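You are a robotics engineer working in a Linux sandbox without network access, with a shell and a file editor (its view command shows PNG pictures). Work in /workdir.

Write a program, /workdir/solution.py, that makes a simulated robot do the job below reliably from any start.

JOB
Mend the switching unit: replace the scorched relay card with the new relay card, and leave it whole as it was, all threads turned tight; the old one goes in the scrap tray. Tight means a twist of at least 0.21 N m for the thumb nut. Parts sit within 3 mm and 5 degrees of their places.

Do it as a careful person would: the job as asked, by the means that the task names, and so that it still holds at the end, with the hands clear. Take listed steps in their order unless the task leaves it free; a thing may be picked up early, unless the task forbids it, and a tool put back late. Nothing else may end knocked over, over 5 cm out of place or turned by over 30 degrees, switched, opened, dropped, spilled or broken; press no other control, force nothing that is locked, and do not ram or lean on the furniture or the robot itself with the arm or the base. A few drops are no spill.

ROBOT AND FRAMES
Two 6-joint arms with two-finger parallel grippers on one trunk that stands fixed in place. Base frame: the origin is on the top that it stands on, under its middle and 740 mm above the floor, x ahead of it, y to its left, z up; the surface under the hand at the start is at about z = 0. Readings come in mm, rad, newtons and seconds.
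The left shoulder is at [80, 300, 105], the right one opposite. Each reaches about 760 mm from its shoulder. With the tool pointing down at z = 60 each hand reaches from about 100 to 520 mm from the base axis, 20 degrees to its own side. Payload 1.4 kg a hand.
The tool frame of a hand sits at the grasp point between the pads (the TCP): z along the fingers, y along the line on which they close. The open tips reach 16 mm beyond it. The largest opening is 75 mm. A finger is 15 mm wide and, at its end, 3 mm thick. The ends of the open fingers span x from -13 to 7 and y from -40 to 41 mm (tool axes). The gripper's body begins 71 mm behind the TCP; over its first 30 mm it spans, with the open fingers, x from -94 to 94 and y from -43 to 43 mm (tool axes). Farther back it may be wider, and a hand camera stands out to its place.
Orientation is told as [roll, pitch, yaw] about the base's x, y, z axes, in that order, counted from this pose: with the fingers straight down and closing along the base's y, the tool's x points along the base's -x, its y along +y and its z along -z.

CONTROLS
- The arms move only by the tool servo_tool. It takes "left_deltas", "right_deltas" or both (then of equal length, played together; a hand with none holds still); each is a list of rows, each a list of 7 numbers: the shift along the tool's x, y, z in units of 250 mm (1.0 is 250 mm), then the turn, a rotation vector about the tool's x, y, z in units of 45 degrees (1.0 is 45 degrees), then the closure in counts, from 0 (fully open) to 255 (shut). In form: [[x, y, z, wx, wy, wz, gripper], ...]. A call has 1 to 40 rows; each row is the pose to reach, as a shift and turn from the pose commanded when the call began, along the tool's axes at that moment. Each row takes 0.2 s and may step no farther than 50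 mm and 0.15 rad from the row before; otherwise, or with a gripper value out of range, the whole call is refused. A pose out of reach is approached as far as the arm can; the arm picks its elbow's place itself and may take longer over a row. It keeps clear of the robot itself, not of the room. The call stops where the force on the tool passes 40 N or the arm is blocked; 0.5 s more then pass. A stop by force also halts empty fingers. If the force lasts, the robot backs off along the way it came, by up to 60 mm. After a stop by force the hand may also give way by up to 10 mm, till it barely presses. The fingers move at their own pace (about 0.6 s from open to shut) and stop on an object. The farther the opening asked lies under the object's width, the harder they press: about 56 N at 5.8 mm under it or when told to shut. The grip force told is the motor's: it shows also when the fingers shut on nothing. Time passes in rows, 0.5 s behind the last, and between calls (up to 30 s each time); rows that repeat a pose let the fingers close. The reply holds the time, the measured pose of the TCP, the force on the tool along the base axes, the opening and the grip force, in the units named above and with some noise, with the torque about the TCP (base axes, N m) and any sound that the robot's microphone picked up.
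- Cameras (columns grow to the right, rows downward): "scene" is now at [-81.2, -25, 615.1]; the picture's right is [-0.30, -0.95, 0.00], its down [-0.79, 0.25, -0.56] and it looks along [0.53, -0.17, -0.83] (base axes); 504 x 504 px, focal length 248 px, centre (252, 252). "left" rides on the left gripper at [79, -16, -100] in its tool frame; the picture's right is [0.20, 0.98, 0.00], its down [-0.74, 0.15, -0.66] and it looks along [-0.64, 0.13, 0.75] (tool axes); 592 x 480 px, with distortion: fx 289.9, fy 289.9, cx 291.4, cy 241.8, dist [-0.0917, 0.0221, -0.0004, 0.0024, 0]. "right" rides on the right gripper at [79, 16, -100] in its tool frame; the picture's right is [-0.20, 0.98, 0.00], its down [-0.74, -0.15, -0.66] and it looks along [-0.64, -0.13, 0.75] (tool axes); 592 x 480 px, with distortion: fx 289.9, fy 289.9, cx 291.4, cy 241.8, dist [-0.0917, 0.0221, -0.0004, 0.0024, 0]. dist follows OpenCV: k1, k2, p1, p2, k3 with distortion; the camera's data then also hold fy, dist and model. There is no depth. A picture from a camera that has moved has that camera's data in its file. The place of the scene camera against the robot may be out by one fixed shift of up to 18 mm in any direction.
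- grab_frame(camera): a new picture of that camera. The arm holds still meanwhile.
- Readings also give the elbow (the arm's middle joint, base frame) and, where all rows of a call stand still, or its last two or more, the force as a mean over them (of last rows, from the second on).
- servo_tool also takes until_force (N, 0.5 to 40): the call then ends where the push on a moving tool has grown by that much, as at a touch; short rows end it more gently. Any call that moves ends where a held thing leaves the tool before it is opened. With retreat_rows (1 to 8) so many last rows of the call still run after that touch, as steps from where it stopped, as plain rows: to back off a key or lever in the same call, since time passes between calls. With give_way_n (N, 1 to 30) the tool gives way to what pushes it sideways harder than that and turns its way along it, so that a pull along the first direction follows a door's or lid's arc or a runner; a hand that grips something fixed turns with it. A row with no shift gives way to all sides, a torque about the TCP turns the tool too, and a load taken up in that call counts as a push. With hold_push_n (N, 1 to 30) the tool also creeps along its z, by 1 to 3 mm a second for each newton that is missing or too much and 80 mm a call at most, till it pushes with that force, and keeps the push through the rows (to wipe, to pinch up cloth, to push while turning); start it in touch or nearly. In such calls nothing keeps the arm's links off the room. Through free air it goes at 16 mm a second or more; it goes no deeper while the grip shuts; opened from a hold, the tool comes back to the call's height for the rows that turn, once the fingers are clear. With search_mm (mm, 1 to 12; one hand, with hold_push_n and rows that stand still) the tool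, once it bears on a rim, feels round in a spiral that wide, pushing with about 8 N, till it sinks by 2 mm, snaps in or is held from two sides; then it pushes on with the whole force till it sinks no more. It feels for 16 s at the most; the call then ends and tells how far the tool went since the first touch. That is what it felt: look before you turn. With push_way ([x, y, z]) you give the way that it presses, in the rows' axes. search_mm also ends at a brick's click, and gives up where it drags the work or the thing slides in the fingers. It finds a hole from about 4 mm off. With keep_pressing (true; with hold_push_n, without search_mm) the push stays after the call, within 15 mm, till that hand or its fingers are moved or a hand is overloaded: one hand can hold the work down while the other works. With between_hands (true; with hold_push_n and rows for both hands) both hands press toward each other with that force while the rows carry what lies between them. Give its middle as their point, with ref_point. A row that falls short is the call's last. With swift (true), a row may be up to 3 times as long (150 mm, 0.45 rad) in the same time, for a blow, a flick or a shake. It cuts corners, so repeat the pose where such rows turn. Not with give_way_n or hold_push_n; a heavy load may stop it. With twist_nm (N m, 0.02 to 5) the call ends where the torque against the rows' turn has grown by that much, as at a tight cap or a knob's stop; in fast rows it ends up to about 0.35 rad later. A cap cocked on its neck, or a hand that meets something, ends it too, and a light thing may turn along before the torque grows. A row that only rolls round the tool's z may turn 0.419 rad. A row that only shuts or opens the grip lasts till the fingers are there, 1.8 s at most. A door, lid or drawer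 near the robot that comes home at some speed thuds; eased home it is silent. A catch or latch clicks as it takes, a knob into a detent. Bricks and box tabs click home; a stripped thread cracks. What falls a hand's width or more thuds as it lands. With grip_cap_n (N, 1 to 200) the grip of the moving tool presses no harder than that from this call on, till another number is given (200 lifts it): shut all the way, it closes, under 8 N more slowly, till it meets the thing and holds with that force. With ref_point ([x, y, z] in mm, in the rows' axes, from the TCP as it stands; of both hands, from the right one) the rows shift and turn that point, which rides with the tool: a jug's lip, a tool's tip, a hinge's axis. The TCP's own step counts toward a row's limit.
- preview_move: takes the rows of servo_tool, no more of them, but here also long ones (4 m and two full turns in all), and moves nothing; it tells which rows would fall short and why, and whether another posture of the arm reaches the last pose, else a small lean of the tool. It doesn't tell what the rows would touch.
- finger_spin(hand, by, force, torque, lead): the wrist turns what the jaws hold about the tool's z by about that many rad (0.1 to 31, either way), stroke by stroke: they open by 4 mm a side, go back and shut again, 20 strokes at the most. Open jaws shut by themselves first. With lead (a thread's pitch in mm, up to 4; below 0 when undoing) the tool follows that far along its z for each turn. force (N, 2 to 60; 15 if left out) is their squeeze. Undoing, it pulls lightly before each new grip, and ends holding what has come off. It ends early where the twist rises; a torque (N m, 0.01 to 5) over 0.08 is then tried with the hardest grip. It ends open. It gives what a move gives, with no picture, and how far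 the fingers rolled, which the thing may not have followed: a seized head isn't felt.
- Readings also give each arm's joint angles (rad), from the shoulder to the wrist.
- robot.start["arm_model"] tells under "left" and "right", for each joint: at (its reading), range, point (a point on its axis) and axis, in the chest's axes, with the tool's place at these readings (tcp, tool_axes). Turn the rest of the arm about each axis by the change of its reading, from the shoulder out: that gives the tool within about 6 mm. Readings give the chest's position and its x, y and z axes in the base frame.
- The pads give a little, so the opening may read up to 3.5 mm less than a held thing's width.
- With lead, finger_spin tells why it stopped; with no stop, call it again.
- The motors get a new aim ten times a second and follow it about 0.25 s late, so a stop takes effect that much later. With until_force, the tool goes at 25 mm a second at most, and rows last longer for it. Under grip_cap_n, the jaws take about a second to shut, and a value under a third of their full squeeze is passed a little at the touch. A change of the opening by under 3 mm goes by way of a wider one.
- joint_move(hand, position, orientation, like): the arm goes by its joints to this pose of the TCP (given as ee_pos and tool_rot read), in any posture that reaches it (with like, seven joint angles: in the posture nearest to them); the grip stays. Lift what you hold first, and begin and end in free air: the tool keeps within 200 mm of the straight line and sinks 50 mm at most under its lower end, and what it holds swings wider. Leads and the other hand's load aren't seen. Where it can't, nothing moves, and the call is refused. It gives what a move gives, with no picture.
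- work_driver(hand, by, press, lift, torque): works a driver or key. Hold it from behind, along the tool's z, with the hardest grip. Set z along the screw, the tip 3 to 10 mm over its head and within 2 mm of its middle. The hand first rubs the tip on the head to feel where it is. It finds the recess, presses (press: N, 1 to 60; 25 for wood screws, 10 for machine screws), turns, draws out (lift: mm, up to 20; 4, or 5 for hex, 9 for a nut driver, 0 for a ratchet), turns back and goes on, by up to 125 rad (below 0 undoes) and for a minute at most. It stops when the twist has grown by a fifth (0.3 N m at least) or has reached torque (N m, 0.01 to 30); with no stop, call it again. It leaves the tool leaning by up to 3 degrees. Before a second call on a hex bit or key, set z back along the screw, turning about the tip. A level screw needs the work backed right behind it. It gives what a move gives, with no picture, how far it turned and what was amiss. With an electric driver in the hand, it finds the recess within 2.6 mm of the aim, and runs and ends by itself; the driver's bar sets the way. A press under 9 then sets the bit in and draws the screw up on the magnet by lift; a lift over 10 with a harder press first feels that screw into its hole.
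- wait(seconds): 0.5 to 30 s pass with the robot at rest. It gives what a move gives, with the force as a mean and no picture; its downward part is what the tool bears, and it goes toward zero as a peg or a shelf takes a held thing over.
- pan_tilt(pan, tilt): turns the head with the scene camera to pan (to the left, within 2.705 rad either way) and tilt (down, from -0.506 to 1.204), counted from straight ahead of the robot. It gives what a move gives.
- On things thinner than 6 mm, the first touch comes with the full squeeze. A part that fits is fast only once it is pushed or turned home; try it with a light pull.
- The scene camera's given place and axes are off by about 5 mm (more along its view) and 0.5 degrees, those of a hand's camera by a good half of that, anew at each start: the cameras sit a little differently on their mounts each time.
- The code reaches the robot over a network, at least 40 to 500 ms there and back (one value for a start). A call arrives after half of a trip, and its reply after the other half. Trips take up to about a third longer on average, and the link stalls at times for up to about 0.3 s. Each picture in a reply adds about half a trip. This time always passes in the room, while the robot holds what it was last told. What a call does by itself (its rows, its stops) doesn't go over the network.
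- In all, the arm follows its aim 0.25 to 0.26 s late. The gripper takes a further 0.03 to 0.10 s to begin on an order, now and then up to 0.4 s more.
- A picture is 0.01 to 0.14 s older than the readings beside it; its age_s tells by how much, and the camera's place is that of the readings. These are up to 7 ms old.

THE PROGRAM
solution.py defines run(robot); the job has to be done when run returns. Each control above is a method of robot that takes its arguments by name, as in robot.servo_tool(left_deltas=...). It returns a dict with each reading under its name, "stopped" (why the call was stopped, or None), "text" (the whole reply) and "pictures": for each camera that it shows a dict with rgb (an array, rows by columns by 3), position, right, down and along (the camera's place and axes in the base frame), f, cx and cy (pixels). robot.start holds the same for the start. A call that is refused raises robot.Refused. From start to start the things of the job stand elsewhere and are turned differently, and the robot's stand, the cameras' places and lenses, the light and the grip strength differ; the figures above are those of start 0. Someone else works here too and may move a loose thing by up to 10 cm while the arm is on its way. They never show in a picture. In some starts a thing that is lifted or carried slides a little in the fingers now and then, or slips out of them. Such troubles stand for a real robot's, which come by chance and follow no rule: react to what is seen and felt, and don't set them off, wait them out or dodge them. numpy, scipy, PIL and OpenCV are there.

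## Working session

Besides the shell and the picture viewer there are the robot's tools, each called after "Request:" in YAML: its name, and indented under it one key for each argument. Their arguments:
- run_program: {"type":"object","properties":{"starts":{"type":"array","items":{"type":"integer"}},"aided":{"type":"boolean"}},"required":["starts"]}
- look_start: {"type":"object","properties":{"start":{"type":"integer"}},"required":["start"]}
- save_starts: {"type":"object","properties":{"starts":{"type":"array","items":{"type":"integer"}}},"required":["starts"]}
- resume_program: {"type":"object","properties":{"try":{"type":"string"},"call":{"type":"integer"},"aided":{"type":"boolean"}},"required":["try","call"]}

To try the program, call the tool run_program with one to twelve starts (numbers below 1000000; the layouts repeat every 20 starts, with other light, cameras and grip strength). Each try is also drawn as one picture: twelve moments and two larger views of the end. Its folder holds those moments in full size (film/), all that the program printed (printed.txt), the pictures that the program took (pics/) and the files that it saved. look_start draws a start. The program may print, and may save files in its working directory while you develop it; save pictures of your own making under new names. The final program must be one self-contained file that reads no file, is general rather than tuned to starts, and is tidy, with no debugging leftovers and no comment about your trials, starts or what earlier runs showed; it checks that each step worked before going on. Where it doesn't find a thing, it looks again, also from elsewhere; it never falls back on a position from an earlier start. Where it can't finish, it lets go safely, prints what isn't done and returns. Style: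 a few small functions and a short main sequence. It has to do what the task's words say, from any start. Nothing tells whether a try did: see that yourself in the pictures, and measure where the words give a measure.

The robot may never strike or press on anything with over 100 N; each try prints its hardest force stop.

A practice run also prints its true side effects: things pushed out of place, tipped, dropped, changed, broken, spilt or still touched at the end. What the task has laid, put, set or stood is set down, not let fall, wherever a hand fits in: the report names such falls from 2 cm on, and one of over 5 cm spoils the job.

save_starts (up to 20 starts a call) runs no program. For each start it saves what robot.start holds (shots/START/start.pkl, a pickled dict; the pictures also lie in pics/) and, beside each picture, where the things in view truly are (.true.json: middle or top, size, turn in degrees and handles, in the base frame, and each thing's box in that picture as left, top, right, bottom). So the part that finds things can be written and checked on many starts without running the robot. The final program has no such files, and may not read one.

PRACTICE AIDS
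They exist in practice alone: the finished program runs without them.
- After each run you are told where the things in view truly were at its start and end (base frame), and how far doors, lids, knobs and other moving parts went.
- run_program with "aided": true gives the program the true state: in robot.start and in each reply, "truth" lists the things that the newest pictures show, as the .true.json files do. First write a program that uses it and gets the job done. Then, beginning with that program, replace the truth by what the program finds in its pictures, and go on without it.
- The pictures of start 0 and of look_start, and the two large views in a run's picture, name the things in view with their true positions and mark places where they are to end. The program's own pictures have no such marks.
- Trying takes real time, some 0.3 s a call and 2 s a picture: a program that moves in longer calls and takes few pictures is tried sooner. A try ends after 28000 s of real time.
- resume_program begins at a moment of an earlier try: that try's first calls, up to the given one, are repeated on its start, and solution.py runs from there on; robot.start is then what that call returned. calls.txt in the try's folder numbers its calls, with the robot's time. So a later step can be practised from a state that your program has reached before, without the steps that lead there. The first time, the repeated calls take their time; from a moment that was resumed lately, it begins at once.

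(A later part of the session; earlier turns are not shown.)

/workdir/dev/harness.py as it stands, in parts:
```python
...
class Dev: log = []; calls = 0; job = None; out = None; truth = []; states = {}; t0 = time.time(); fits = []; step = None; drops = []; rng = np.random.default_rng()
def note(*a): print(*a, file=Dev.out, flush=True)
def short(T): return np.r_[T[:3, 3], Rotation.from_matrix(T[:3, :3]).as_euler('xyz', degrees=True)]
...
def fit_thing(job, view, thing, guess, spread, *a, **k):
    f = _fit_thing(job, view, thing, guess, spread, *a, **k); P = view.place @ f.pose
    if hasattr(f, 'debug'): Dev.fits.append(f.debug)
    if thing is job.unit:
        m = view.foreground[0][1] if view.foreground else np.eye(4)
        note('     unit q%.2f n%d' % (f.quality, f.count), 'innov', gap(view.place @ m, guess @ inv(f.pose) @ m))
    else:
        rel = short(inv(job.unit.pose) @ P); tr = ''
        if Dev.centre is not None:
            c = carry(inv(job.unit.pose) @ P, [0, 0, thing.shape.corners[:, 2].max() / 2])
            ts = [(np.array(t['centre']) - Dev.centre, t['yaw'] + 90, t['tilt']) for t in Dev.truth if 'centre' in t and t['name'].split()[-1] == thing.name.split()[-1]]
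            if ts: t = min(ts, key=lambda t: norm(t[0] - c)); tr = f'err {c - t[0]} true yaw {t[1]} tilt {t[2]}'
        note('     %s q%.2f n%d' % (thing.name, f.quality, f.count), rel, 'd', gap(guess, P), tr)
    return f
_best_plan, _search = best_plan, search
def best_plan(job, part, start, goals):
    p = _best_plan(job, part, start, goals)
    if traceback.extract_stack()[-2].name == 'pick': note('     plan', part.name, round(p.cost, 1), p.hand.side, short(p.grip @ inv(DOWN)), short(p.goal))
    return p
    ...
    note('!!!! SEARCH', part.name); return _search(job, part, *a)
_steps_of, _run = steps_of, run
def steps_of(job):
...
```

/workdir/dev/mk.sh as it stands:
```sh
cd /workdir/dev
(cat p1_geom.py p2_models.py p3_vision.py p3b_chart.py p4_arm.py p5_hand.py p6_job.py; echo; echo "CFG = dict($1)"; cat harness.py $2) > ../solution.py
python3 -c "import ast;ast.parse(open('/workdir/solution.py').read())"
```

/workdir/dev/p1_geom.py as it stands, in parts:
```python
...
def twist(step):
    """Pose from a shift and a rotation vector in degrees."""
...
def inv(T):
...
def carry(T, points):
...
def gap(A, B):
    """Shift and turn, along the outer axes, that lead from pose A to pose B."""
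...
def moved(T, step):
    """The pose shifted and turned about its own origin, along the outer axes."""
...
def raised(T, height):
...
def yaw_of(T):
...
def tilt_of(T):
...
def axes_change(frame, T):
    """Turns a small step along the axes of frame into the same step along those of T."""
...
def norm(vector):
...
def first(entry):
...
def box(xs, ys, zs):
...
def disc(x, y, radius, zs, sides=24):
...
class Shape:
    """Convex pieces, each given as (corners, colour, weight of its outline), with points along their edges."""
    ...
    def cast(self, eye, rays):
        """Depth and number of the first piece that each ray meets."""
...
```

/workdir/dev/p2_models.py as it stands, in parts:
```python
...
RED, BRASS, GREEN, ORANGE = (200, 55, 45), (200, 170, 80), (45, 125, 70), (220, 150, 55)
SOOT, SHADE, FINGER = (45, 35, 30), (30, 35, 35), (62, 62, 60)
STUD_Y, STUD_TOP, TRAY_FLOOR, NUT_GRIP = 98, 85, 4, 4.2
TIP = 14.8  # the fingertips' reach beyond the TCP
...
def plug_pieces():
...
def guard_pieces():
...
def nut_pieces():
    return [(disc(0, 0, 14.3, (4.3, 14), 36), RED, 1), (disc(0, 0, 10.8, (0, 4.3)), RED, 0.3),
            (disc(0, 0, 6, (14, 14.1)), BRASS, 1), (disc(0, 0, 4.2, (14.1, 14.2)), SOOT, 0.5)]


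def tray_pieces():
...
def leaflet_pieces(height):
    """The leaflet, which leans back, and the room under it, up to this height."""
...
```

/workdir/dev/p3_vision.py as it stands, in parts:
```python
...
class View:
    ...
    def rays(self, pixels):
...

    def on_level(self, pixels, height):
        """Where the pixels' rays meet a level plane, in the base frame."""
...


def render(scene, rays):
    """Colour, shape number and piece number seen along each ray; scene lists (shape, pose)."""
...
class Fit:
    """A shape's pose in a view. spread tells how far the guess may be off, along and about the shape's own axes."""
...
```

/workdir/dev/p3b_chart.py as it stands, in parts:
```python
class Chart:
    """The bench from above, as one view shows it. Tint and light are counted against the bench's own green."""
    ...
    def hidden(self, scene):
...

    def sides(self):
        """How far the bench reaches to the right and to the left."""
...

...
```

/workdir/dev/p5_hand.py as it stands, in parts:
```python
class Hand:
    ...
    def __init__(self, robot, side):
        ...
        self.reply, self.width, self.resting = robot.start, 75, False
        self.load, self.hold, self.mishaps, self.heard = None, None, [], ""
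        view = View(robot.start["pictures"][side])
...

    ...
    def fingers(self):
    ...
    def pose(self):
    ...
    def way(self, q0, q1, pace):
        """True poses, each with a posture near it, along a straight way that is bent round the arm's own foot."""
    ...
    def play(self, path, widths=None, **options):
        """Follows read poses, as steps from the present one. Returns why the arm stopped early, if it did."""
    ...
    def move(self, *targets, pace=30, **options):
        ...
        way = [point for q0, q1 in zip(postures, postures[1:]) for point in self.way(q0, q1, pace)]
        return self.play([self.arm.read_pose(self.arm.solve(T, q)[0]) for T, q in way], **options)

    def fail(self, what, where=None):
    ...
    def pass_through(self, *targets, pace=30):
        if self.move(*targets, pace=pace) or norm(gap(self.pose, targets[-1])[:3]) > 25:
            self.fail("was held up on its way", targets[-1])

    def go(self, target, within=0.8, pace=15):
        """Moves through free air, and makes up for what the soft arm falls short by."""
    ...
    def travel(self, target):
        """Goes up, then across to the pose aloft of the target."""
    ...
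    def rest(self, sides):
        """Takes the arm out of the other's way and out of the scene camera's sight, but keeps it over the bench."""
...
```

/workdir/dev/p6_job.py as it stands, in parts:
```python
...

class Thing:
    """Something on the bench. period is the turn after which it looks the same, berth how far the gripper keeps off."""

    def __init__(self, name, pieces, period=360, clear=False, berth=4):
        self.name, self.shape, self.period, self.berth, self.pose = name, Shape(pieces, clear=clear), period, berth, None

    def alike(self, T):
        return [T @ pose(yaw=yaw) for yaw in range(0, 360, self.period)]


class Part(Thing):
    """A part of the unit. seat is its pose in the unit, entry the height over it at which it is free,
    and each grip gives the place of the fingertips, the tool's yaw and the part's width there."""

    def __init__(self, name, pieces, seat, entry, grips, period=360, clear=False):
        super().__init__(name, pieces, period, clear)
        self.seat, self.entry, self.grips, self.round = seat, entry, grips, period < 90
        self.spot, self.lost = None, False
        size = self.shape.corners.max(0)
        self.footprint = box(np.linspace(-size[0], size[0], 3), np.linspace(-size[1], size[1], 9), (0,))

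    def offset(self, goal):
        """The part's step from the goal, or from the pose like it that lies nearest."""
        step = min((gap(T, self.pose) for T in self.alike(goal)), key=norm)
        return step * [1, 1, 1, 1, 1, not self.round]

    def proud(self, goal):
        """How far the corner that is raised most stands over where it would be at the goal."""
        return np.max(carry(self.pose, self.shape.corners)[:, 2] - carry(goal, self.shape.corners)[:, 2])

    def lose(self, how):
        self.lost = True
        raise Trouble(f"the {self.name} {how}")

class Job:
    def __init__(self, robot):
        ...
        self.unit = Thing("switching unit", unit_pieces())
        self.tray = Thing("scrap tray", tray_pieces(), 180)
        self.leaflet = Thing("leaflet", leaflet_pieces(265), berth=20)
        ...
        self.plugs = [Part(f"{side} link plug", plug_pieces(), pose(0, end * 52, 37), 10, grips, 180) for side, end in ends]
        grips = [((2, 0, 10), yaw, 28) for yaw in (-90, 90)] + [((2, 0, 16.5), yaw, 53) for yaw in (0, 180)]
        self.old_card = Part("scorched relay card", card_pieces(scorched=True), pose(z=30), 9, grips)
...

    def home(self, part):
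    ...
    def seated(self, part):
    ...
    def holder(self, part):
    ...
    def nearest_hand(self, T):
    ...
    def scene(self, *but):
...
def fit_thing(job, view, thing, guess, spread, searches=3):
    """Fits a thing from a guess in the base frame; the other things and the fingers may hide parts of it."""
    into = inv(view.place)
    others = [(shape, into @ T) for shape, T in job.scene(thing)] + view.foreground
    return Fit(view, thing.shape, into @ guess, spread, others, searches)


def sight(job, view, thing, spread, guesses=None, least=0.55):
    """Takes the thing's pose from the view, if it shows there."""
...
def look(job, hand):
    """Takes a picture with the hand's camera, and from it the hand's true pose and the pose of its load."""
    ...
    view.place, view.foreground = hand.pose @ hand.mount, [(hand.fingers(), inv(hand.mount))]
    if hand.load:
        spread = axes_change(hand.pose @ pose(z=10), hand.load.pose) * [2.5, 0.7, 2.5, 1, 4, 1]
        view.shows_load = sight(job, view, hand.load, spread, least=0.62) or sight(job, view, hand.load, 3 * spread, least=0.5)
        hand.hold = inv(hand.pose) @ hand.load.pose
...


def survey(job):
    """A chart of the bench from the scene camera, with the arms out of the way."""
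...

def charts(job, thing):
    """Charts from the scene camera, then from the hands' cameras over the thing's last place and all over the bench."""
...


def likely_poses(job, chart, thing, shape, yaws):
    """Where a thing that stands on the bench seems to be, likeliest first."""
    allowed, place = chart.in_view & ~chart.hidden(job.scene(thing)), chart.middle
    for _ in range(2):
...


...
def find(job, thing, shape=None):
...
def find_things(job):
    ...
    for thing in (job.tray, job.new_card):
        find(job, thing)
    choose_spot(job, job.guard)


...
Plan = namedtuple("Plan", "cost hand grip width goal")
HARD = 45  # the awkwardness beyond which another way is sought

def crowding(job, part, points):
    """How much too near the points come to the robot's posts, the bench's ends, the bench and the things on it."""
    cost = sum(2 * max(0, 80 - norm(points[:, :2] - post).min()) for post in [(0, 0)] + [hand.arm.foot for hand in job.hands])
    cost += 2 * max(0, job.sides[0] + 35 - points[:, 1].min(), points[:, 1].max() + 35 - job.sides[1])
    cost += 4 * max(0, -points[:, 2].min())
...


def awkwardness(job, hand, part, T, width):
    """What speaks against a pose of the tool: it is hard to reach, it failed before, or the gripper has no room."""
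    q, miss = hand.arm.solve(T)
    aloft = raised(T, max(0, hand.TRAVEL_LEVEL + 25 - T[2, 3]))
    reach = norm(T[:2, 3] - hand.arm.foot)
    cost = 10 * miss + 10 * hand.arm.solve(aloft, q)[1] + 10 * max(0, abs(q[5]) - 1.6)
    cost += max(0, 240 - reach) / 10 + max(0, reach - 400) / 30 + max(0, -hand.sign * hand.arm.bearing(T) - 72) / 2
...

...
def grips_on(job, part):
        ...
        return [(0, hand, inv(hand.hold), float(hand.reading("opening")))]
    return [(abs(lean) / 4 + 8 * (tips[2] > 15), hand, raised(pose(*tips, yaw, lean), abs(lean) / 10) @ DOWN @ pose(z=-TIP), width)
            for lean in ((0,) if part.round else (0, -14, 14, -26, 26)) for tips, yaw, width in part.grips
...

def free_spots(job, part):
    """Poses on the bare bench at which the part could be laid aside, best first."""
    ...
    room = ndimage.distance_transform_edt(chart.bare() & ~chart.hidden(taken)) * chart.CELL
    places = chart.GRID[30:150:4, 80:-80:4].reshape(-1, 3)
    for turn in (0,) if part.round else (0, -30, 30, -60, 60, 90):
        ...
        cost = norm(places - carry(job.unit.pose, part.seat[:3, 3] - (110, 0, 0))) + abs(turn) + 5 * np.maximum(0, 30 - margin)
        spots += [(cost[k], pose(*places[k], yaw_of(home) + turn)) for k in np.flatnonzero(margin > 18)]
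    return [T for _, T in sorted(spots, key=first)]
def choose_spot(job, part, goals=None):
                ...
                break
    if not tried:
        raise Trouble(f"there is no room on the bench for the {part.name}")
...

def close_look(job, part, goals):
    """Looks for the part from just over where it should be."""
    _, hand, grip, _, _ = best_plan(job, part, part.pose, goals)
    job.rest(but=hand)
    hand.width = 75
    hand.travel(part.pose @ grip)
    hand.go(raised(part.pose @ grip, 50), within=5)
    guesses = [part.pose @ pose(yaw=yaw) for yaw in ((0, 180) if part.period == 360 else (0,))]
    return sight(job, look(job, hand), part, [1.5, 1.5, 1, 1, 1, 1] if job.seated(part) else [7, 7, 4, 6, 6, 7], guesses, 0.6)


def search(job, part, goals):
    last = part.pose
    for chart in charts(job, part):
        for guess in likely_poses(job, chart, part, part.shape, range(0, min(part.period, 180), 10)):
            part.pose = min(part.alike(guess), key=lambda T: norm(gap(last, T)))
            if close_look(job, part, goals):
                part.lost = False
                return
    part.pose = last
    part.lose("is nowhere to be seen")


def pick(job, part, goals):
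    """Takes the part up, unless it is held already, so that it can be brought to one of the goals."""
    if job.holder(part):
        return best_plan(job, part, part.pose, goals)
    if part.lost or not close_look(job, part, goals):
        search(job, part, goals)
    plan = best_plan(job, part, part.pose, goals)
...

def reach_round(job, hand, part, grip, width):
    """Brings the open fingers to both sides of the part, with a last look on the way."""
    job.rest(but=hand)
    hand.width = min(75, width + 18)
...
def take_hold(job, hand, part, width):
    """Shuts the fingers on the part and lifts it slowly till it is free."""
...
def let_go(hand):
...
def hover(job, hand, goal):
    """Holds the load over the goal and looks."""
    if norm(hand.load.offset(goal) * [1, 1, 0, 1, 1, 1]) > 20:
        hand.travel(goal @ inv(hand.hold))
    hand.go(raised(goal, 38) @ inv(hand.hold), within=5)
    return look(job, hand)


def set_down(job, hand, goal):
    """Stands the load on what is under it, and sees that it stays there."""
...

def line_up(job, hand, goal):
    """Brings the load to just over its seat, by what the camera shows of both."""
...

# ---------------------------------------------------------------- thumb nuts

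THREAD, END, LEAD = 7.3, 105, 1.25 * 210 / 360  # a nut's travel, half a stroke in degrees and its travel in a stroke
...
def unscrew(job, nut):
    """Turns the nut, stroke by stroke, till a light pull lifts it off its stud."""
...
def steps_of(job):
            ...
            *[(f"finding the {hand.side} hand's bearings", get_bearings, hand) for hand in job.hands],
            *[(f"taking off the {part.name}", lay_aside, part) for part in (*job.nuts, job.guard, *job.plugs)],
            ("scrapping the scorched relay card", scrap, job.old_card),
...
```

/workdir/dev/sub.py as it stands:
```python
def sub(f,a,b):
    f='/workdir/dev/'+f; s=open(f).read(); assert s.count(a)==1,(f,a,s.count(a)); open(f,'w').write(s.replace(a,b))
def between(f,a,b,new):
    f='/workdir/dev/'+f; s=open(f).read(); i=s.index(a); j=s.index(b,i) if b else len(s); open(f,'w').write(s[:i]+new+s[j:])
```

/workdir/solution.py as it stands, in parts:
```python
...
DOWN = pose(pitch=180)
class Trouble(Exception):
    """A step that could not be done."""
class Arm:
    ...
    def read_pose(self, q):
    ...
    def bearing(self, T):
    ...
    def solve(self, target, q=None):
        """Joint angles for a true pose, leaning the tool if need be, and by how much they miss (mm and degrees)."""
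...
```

View /workdir/pics/a.png

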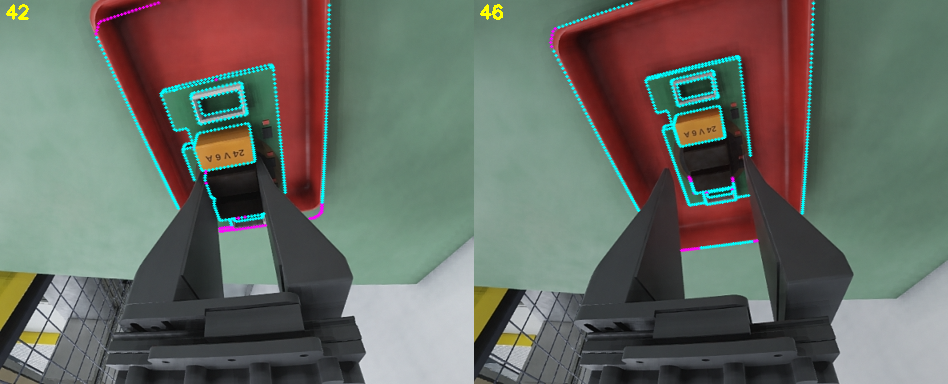

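```bash
cd /workdir/dev; python3 - <<'E'
from sub import *
# ---- hand: back off the way it came
sub('p5_hand.py','''        return self.play([self.arm.read_pose(self.arm.solve(T, q)[0]) for T, q in way], **options)
''','''        self.trail = [self.read] + [self.arm.read_pose(self.arm.solve(T, q)[0]) for T, q in way]
        return self.play(self.trail[1:], **options)
''')
sub('p5_hand.py','self.load, self.hold, self.mishaps, self.heard = None, None, [], ""','self.load, self.hold, self.trail, self.mishaps, self.heard = None, None, [], [], ""')
sub('p5_hand.py','''        if self.move(*targets, pace=pace) or norm(gap(self.pose, targets[-1])[:3]) > 25:
''','''        """Moves through the targets. If the arm is held up, it backs off the way it came."""
        if self.move(*targets, pace=pace) or norm(gap(self.pose, targets[-1])[:3]) > 25:
            self.play(self.trail[np.argmin([norm(gap(self.read, T)) for T in self.trail])::-1][:7])
''')
# ---- things
between('p6_job.py','class Thing:','    def offset(','''class Thing:
    """Something on the bench. period is the turn after which it looks the same, berth how far the gripper keeps off."""

    def __init__(self, name, pieces, period=360, tint=None, clear=False, berth=4):
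        self.name, self.period, self.tint, self.berth = name, period, tint, berth
        self.shape, self.pose = Shape(pieces, clear=clear), None

    def alike(self, T):
        return [T @ pose(yaw=yaw) for yaw in range(0, 360, self.period)]


class Part(Thing):
    """A part of the unit. seat is its pose in the unit, entry the height over it at which it is free,
    and each grip gives the place of the fingertips, the tool's yaw and the part's width there."""

    def __init__(self, name, pieces, seat, entry, grips, **looks):
        super().__init__(name, pieces, **looks)
        self.seat, self.entry, self.grips, self.round = seat, entry, grips, self.period < 90
        self.spot, self.lost = None, False
        size = self.shape.corners.max(0)
        self.middle = (0, 0, 0.6 * size[2])
        self.footprint = box(np.linspace(-size[0], size[0], 3), np.linspace(-size[1], size[1], 9), (0,))

    @property
    def tipped(self):
        return tilt_of(self.pose) > 45

    def stood(self, spot, attitude, step):
        """The part in this attitude, resting on the spot and turned all round in steps of so many degrees."""
        turned = [spot @ pose(yaw=yaw) @ attitude for yaw in range(0, 360, step)]
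        return [moved(T, spot[:3, 3] - [*carry(T, self.middle)[:2], carry(T, self.shape.corners)[:, 2].min()]) for T in turned]

''')
between('p6_job.py','        self.tray = Thing(','        grips = [((2, 0, 10)','''        self.tray = Thing("scrap tray", tray_pieces(), period=180, tint=RED_TINT)
        self.leaflet = Thing("leaflet", leaflet_pieces(265), berth=20)
        ends = (("left", 1), ("right", -1))
        grips = [((0, 0, NUT_GRIP), yaw, 28.5) for yaw in range(0, 360, 30)]
        self.nuts = [Part(f"{side} thumb nut", nut_pieces(), pose(0, end * STUD_Y, 72), 16, grips, period=30, tint=RED_TINT)
                     for side, end in ends]
        grips = [((0, 45 * end, 1.5), -90 * end, 56) for _, end in ends]
        self.guard = Part("guard", guard_pieces(), pose(z=64), 24, grips, period=180, clear=True)
        grips = [((0, 0, 13), yaw, 23.5) for yaw in (-90, 90)] + [((0, 0, 17), yaw, 38) for yaw in (0, 180)]
        self.plugs = [Part(f"{side} link plug", plug_pieces(), pose(0, end * 52, 37), 10, grips, period=180, tint=GREEN_TINT)
                      for side, end in ends]
''')
sub('p2_models.py','STUD_Y, STUD_TOP,','RED_TINT, GREEN_TINT = (1.45, 0.52), (-0.55, 0.08)  # departures from the bench\'s hue\nSTUD_Y, STUD_TOP,')
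sub('p2_models.py','''(disc(0, 0, 6, (14, 14.1)), BRASS, 1), (disc(0, 0, 4.2, (14.1, 14.2)), SOOT, 0.5)]''','''*[(disc(0, 0, 6, zs), BRASS, 1) for zs in ((-0.1, 0), (14, 14.1))],
            *[(disc(0, 0, 4.2, zs), SOOT, 0.5) for zs in ((-0.2, -0.1), (14.1, 14.2))]]''')
# ---- seeing
sub('p6_job.py','''    into = inv(view.place)
    others = [(shape, into @ T) for shape, T in job.scene(thing)] + view.foreground
    return Fit(view, thing.shape, into @ guess, spread, others, searches)
''','''    if np.ndim(spread) == 1:
        spread = axes_change(pose(*guess[:3, 3]), guess) * spread
    return Fit(view, thing.shape, inv(view.place) @ guess, spread, view.staged(job.scene(thing)), searches)
''')
sub('p3_vision.py','''    def on_level(''','''    def staged(self, scene):
        """Shapes with their poses in the base frame, as they stand before the camera behind the fingers."""
        return [(shape, inv(self.place) @ T) for shape, T in scene] + self.foreground

    def on_level(''')
sub('p3b_chart.py','''    def sides(''','''    def overlap(self, tint, scene):
        """How well the first shape of the scene and the patch of its tint cover each other."""
        near = ndimage.binary_dilation(self.hidden(scene[:1]), iterations=8) & self.in_view
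        if not near.any():
            return 0
        owner, tinted = render(self.view.staged(scene), self.rays[near])[1], self.tinted(tint)[near]
        return np.sum(tinted & (owner == 0)) / (1 + np.sum(tinted & (owner < 0) | (owner == 0)))

    def sides(''')
between('p6_job.py','def charts(','def likely_poses(','''def look_at(job, thing, place, height):
    """A chart from so far over a place, by the hand that gets there most easily, if either does."""
    stands = [(hand, raised(pose(*place[:3, 3], hand.arm.bearing(place) + turn, lean), height) @ DOWN, abs(lean) / 2)
              for hand in job.hands for turn in (0, -45, 45, -90, 90) for lean in (0, -20)]
    cost, hand, stand = min(((cost + awkwardness(job, hand, thing, T, 60), hand, T) for hand, T, cost in stands), key=first)
    if cost > HARD:
        return None
    job.rest(but=hand)
    hand.width = 0 if hand.load else 75
    hand.travel(stand)
    hand.go(stand, within=5)
    return Chart(look(job, hand))


def charts(job, thing):
    """Charts from the scene camera, then from the hands' cameras over the thing's last place and all over the bench."""
    places = [thing.pose[:2, 3]] if thing.pose is not None else []
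    yield survey(job)
    for place in places + [(370, 0), (300, 170), (300, -170), (180, 0), (330, 350), (330, -350)]:
        if chart := look_at(job, thing, pose(*place), 150):
            yield chart


''')
sub('p6_job.py','~chart.hidden(job.scene(thing)), chart.middle','~chart.hidden(job.scene(thing, job.old_card)), chart.middle')
# ---- planning
sub('p6_job.py','HARD = 45  # the awkwardness beyond which another way is sought','HARD, HOPELESS = 45, 150  # the awkwardness beyond which another way is sought, and beyond which none is tried')
sub('p6_job.py','''    cost = sum(2 * max(0, 80 - norm(points[:, :2] - post).min()) for post in [(0, 0)] + [hand.arm.foot for hand in job.hands])
''','''    posts = [((0, 0), 80)] + [(hand.arm.foot, 100) for hand in job.hands]
    cost = sum(2 * max(0, radius - norm(points[:, :2] - post).min()) for post, radius in posts)
''')
sub('p6_job.py','''    q, miss = hand.arm.solve(T)
    aloft''','''    if tilt_of(T @ DOWN) > 42:
        return np.inf
    q, miss = hand.arm.solve(T)
    aloft''')
between('p6_job.py','    return [(abs(lean) / 4 + 8','def best_plan(','''    if part.tipped:
        return [(0, hand, pose(*part.middle, yaw, lean) @ DOWN @ pose(z=1 - TIP), width)
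                for lean in range(0, 360, 18) for _, yaw, width in part.grips if yaw % 90 == 0 for hand in job.hands]
    threaded = part.round and job.seated(part)
    return [(abs(lean) / 4 + 8 * (tips[2] > 15), hand, raised(pose(*tips, yaw, lean), abs(lean) / 10) @ DOWN @ pose(z=-TIP), width)
            for lean in ((0,) if part.round else (0, -14, 14, -26, 26)) for tips, yaw, width in part.grips
            for hand in ([job.nearest_hand(part.pose)] if threaded else job.hands)]


''')
between('p6_job.py','''        spots += [(cost[k]''','''    if not tried:''','''        spots += [(cost[k], np.r_[places[k], yaw_of(home) + turn]) for k in np.flatnonzero(margin > 14)]
    given = []
    for _, spot in sorted(spots, key=first):
        if len(given) < 60 and all(norm(spot - other) > 36 for other in given):
            given.append(spot)
            yield pose(*spot)


def choose_spot(job, part, goals=None):
    """Picks a spot to which the part is easily brought, and from which it is easily brought on to the goals."""
    tried = []
    for spot in free_spots(job, part):
        cost = best_plan(job, part, part.pose, part.alike(spot)).cost + len(tried) / 2
        tried.append((cost + (best_plan(job, part, spot, goals).cost if goals else 0), spot))
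        if min(tried, key=first)[0] < 8 + len(tried) / 2:
            break
''')
sub('p6_job.py','chart.GRID[30:150:4, 80:-80:4]','chart.GRID[30:150:2, 80:-80:4]')
# ---- handling
between('p6_job.py','def close_look(','def reach_round(','''def close_look(job, part, goals):
    """Looks for the part from just over where it should be."""
    cost, hand, grip, _, _ = best_plan(job, part, part.pose, goals)
    if cost > HARD:
        _, hand, grip, _, _ = feasible(part, best_plan(job, part, part.pose, [part.pose]))
    job.rest(but=hand)
    hand.width = 75
    hand.travel(part.pose @ grip)
    hand.go(raised(part.pose @ grip, 50), within=5)
    guesses = [part.pose @ pose(yaw=yaw) for yaw in ((0, 180) if part.period == 360 else (0,))]
    return sight(job, look(job, hand), part, [1.5, 1.5, 1, 1, 1, 1] if job.seated(part) else [7, 7, 4, 6, 6, 7], guesses, 0.6)


def pick(job, part, goals):
    """Takes the part up, unless it is held already, so that it can be brought to one of the goals."""
    if job.holder(part):
        return feasible(part, best_plan(job, part, part.pose, goals))
    if part.lost or not close_look(job, part, goals):
        recover(job, part)
    plan = best_plan(job, part, part.pose, goals)
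    if plan.cost > HARD and goals[0][2, 3] > 0 and not job.seated(part):
        lay_aside(job, part, goals)
        plan = best_plan(job, part, part.pose, goals)
    reach_round(job, part, feasible(part, plan))
    take_hold(job, plan.hand, part, plan.width)
    return plan


''')
sub('p6_job.py','''def reach_round(job, hand, part, grip, width):
    """Brings the open fingers to both sides of the part, with a last look on the way."""
''','''def reach_round(job, part, plan):
    """Brings the open fingers to both sides of the part, with a last look on the way."""
    _, hand, grip, width, _ = plan
''')
sub('p6_job.py','''def free_spots(''','''def feasible(part, plan):
    if plan.cost > HOPELESS:
        raise Trouble(f"there is no safe way to move the {part.name}")
    return plan


def free_spots(''')
between('p6_job.py','def set_down(','def line_up(','''def lower(hand, goal):
    """Lowers the load till it rests on what is under it, and lets go."""
    part = hand.load
    hand.go(raised(goal, 7) @ inv(hand.hold), within=2, pace=10)
    for _ in range(3):
        before = part.pose[2, 3]
        hand.move(raised(goal, -10) @ inv(hand.hold), pace=2.5, until_force=6)
        if part.pose[2, 3] < goal[2, 3] + 1.5 or part.pose[2, 3] > before - 1:
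            break
    let_go(hand)


def set_down(job, hand, goal):
    """Stands the load at the goal, and sees that it stays there."""
    part = hand.load
    hover(job, hand, goal)
    lower(hand, goal)
    if not sight(job, look(job, hand), part, [3, 3, 2, 2, 2, 3], [pose(*part.pose[:2, 3], goal[2, 3], yaw_of(part.pose))]):
        part.lose("did not stay where it was put")


def lay_aside(job, part, goals=None):
    if part.lost:
        recover(job, part)
    if not job.holder(part):
        survey(job)
    choose_spot(job, part, goals)
    if part.round and job.seated(part):
        unscrew(job, part)
    plan = pick(job, part, part.alike(part.spot))
    set_down(job, plan.hand, plan.goal)


def check_tray(job, hand, over):
    hand.travel(over)
    tray, view = job.tray, look(job, hand)
    sight(job, view, tray, [6, 6, 1, 0.01, 0.01, 3], [tray.pose @ pose(y=y) for y in (0, -10, 10)])
    if Chart(view).overlap(tray.tint, [(tray.shape, tray.pose)] + job.scene(tray)) < 0.7:
        raise Trouble("the scrap tray is no longer where it was")


def scrap(job, card):
    find(job, job.tray)
    beds = job.tray.alike(raised(job.tray.pose, TRAY_FLOOR))
    if job.seated(card) and close_look(job, card, beds) and abs(card.offset(job.home(card))[5]) > 90:
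        job.new_card.seat = card.seat = card.seat @ pose(yaw=180)
    _, hand, _, _, goal = pick(job, card, beds)
    bed = inv(job.tray.pose) @ goal
    check_tray(job, hand, goal @ inv(hand.hold))
    set_down(job, hand, job.tray.pose @ bed)
    check_tray(job, hand, hand.pose)


''')
sub('p6_job.py','''    hand.go(raised(goal, 38) @ inv(hand.hold), within=5)
    return look(job, hand)''','''    hand.go(raised(goal, 38) @ inv(hand.hold), within=5)
    look(job, hand)''')
sub('p6_job.py','"""Holds the load over the goal and looks."""','"""Holds the load over the goal, and looks how it lies in the fingers now."""')
sub('p6_job.py','''# ---------------------------------------------------------------- thumb nuts
''','''# ---------------------------------------------------------------- parts that were moved or have fallen

def landing(job, part, source, point):
    """Where a small thing rests that lies on the line from the source to a point of the bench."""
    ray = (point - source) / source[2]
    fall = min(source[2], *[shape.cast(carry(inv(T), source), ray[None] @ T[:3, :3])[0][0] for shape, T in job.scene(part)])
    return pose(*(source + (fall - 10) * ray)[:2], source[2] - fall, yaw_of(part.pose))


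def traces(job, chart, part, near):
    """Where the chart hints at the part, nearest first."""
    if not part.tint:
        return likely_poses(job, chart, part, part.shape, range(0, 180, 10))
    patches = chart.patches(part.tint, job.scene(part, job.unit, job.guard, job.old_card, job.new_card))
    found = [landing(job, part, chart.view.place[:3, 3], patch) for patch in patches]
    return sorted(found, key=lambda T: norm(T[:2, 3] - near[:2, 3]))[:4]


def identify(job, chart, part, trace):
    """Takes the part's pose from a close view of the trace, whichever way up it lies."""
    if not part.tint:
        guesses = [trace @ pose(x, y, 0, yaw) for x in (0, -20, 20) for y in (0, -25, 25) for yaw in (0, 180)]
        return sight(job, chart.view, part, [10, 10, 6, 7, 7, 9], guesses, 0.6)
    found = []
    for spot in traces(job, chart, part, trace)[:1]:
        for attitude in (pose(), pose(pitch=90), pose(pitch=180), pose(roll=90)):
            for guess in part.stood(spot, attitude, 30):
                fit = fit_thing(job, chart.view, part, guess, [5, 5, 2.5, 3, 3, 10])
                overlap = chart.overlap(part.tint, [(part.shape, chart.view.place @ fit.pose)] + job.scene(part))
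                found += [(fit.quality + overlap, chart.view.place @ fit.pose)] * bool(min(fit.quality, overlap) > 0.5)
    if found:
        part.pose = max(found, key=first)[1]
    return bool(found)


def search(job, part):
    """Looks closely wherever a picture hints at the part, and where it would be had it fallen straight down."""
    last = part.pose
    below = [landing(job, part, raised(last, 10)[:3, 3], last[:3, 3] * (1, 1, 0)), job.home(part)] * (not part.tint)
    for chart in charts(job, part):
        for trace in traces(job, chart, part, last) + below:
            if (close := look_at(job, part, trace, 80)) and identify(job, close, part, trace):
                return
        below = []
    part.lose("is nowhere to be seen")


def turn_over(job, part):
    """Turns a tipped part most of a quarter turn toward upright, or else takes it to where there is room for that."""
    def turned(T, spots):
        turns = [T @ twist([0, 0, 0, x, y, 0]) for x, y in ((72, 0), (-72, 0), (0, 72), (0, -72))]
        return [goal for R in turns if tilt_of(R) < tilt_of(T) - 50 for spot in spots for goal in part.stood(spot, R, 45)]

    survey(job)
    spots = list(free_spots(job, part))[:30:3]
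    plan = best_plan(job, part, part.pose, turned(part.pose, spots))
    if plan.cost > HARD:
        roomy = [T for spot in spots for T in part.stood(spot, part.pose, 45) if best_plan(job, part, T, turned(T, [spot])).cost < HARD]
        plan = min(plan, best_plan(job, part, part.pose, roomy), key=first)
    reach_round(job, part, feasible(part, plan))
    take_hold(job, plan.hand, part, plan.width)
    hover(job, plan.hand, plan.goal)
    lower(plan.hand, plan.goal)


def recover(job, part):
    """Finds the part again, and stands it upright if it has tipped over."""
    part.lost = True
    for _ in range(5):
        search(job, part)
        if not part.tipped:
            part.lost = False
            return
        turn_over(job, part)
    part.lose("will not stand upright")


# ---------------------------------------------------------------- thumb nuts
''')
sub('p6_job.py','''        if hand.load:
            lay_aside(job, hand.load)
''','''        if part := hand.load:
            choose_spot(job, part)
            goals = part.stood(part.spot, part.pose, 45) if part.tipped else part.alike(part.spot)
            set_down(job, hand, pick(job, part, goals).goal)
''')
sub('harness.py',"    if traceback.extract_stack()[-2].name == 'pick': note(","    if traceback.extract_stack()[-2].name in ('pick', 'turn_over') and p.hand and start is part.pose: note(")
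sub('harness.py',"    if hasattr(f, 'debug'): Dev.fits.append(f.debug)\n","    if 'identify' in [x.name for x in traceback.extract_stack()]: return f\n    if hasattr(f, 'debug'): Dev.fits.append(f.debug)\n")
sub('harness.py',"_steps_of, _run =","""_identify, _overlap = identify, Chart.overlap
def identify(job, chart, part, trace):
    ok = _identify(job, chart, part, trace); note('     identify', ok, 'trace', short(inv(job.unit.pose) @ trace)[:3], [(np.array(t['centre']) - Dev.centre, t['yaw'], t['tilt']) for t in Dev.truth if 'centre' in t and t['name'].split()[-1] == part.name.split()[-1]])
    if ok: _note_fit(job, chart.view, part)
    return ok
identify.__code__ = identify.__code__.replace(co_name='ident')
def _note_fit(job, view, part): fit_thing(job, view, part, part.pose, [.3] * 6)
def overlap(self, *a):
    o = _overlap(self, *a)
    if traceback.extract_stack()[-2].name == 'check_tray': note('     overlap %.2f' % o)
    return o
Chart.overlap = overlap
_steps_of, _run =""")
E
grep -n "import" p1_geom.py; python3 -m pyflakes ../solution.py 2>&1 | head -3; (python3 t22.py 19:111 19:104 19:100 > o0 2>&1 &  python3 t22.py 19:105 17:31 17:4 > o1 2>&1; wait); cat o0 o1; sh mk.sh ""
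```

```text
6:from collections import namedtuple
8:import cv2
9:import numpy as np
10:from scipy import ndimage
11:from scipy.optimize import least_squares
12:from scipy.spatial import ConvexHull
13:from scipy.spatial.transform import Rotation
python3.13: No module named pyflakes
111  | 96,108,0 c10 l0 | 342,-192,0 c6 r0 | 126,-96,0 c42 l14 | 342,-120,0 c5 r14 | 240,-276,0 c9 r0 | c5 r0 w28 | c8 r14 w28 | c9 l14 w28 || 5 9 33 10 6 70s
104  | 138,72,0 c2 l0 | 282,-288,0 c6 r0 | 144,-84,0 c7 l14 | 192,84,0 c5 l14 | 222,-276,0 c9 r0 | c15 r0 w53 | c6 l14 w28 | c14 l14 w28 || 5 9 7 2 6 27s
100  | 144,72,0 c2 l0 | 378,-192,0 c3 r0 | 150,-84,0 c6 r0 | 198,84,0 c5 l14 | 222,-288,0 c9 r0 | c2 r0 w28 | c8 l14 w28 | c17 l14 w53 || 5 9 6 2 3 29s
105  | 132,36,0 c5 r0 | 132,-96,30 c9 r0 | 438,-372,0 c4 r0 | 138,-24,0 c10 r0 | 138,-156,30 c11 r0 | c4 r0 w28 | c15 r26 w28 | c42 l14 w53 || 10 11 4 3 9 37s
31  | 120,84,0 c4 l0 | 270,-264,0 c6 r0 | 144,-72,0 c6 r0 | 366,-108,0 c5 r14 | 366,-180,0 c2 r0 | c5 r0 w28 | c11 r26 w28 | c9 l14 w28 || 5 2 6 4 6 37s
4  | 138,-96,0 c4 r0 | 288,-300,-30 c6 r0 | 144,96,0 c4 r0 | 114,-156,30 c11 r0 | 234,-288,-30 c9 r0 | c11 r0 w28 | c7 l14 w28 | c32 l0 w53 || 11 9 4 4 6 44s
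```

```bash
cd /workdir/dev; python3 - <<'E'
from sub import *
sub('p1_geom.py','from scipy.optimize import least_squares\n','')
sub('p6_job.py','''    cost = sum(2 * max(0, radius - norm(points[:, :2] - post).min()) for post, radius in posts)
''','''    shift = np.mean([hand.arm.errors[:2] for hand in job.hands], axis=0)
    cost = sum(2 * max(0, radius - norm(points[:, :2] - shift - post).min()) for post, radius in posts)
''')
sub('p6_job.py','    reach = norm(T[:2, 3] - hand.arm.foot)\n','    reach = norm(hand.arm.read_pose(q)[:2, 3] - hand.arm.foot)\n')
sub('p6_job.py','''        find(job, thing)
    choose_spot(job, job.guard)
''','''        find(job, thing)
''')
sub('p6_job.py','''            *[(f"taking off the''','''            ("finding room for the guard", choose_spot, job.guard),
            *[(f"taking off the''')
sub('p6_job.py','''    if part.lost:
        recover(job, part)
    if not job.holder(part):
        survey(job)
''','''    if not job.holder(part):
        if part.lost:
            recover(job, part)
        survey(job)
''')
E
grep -n least_squares p*.py; sh mk.sh "anydrop=[(4,5,7,8,11,12,14,15)]"
```

```text
(no output)
```

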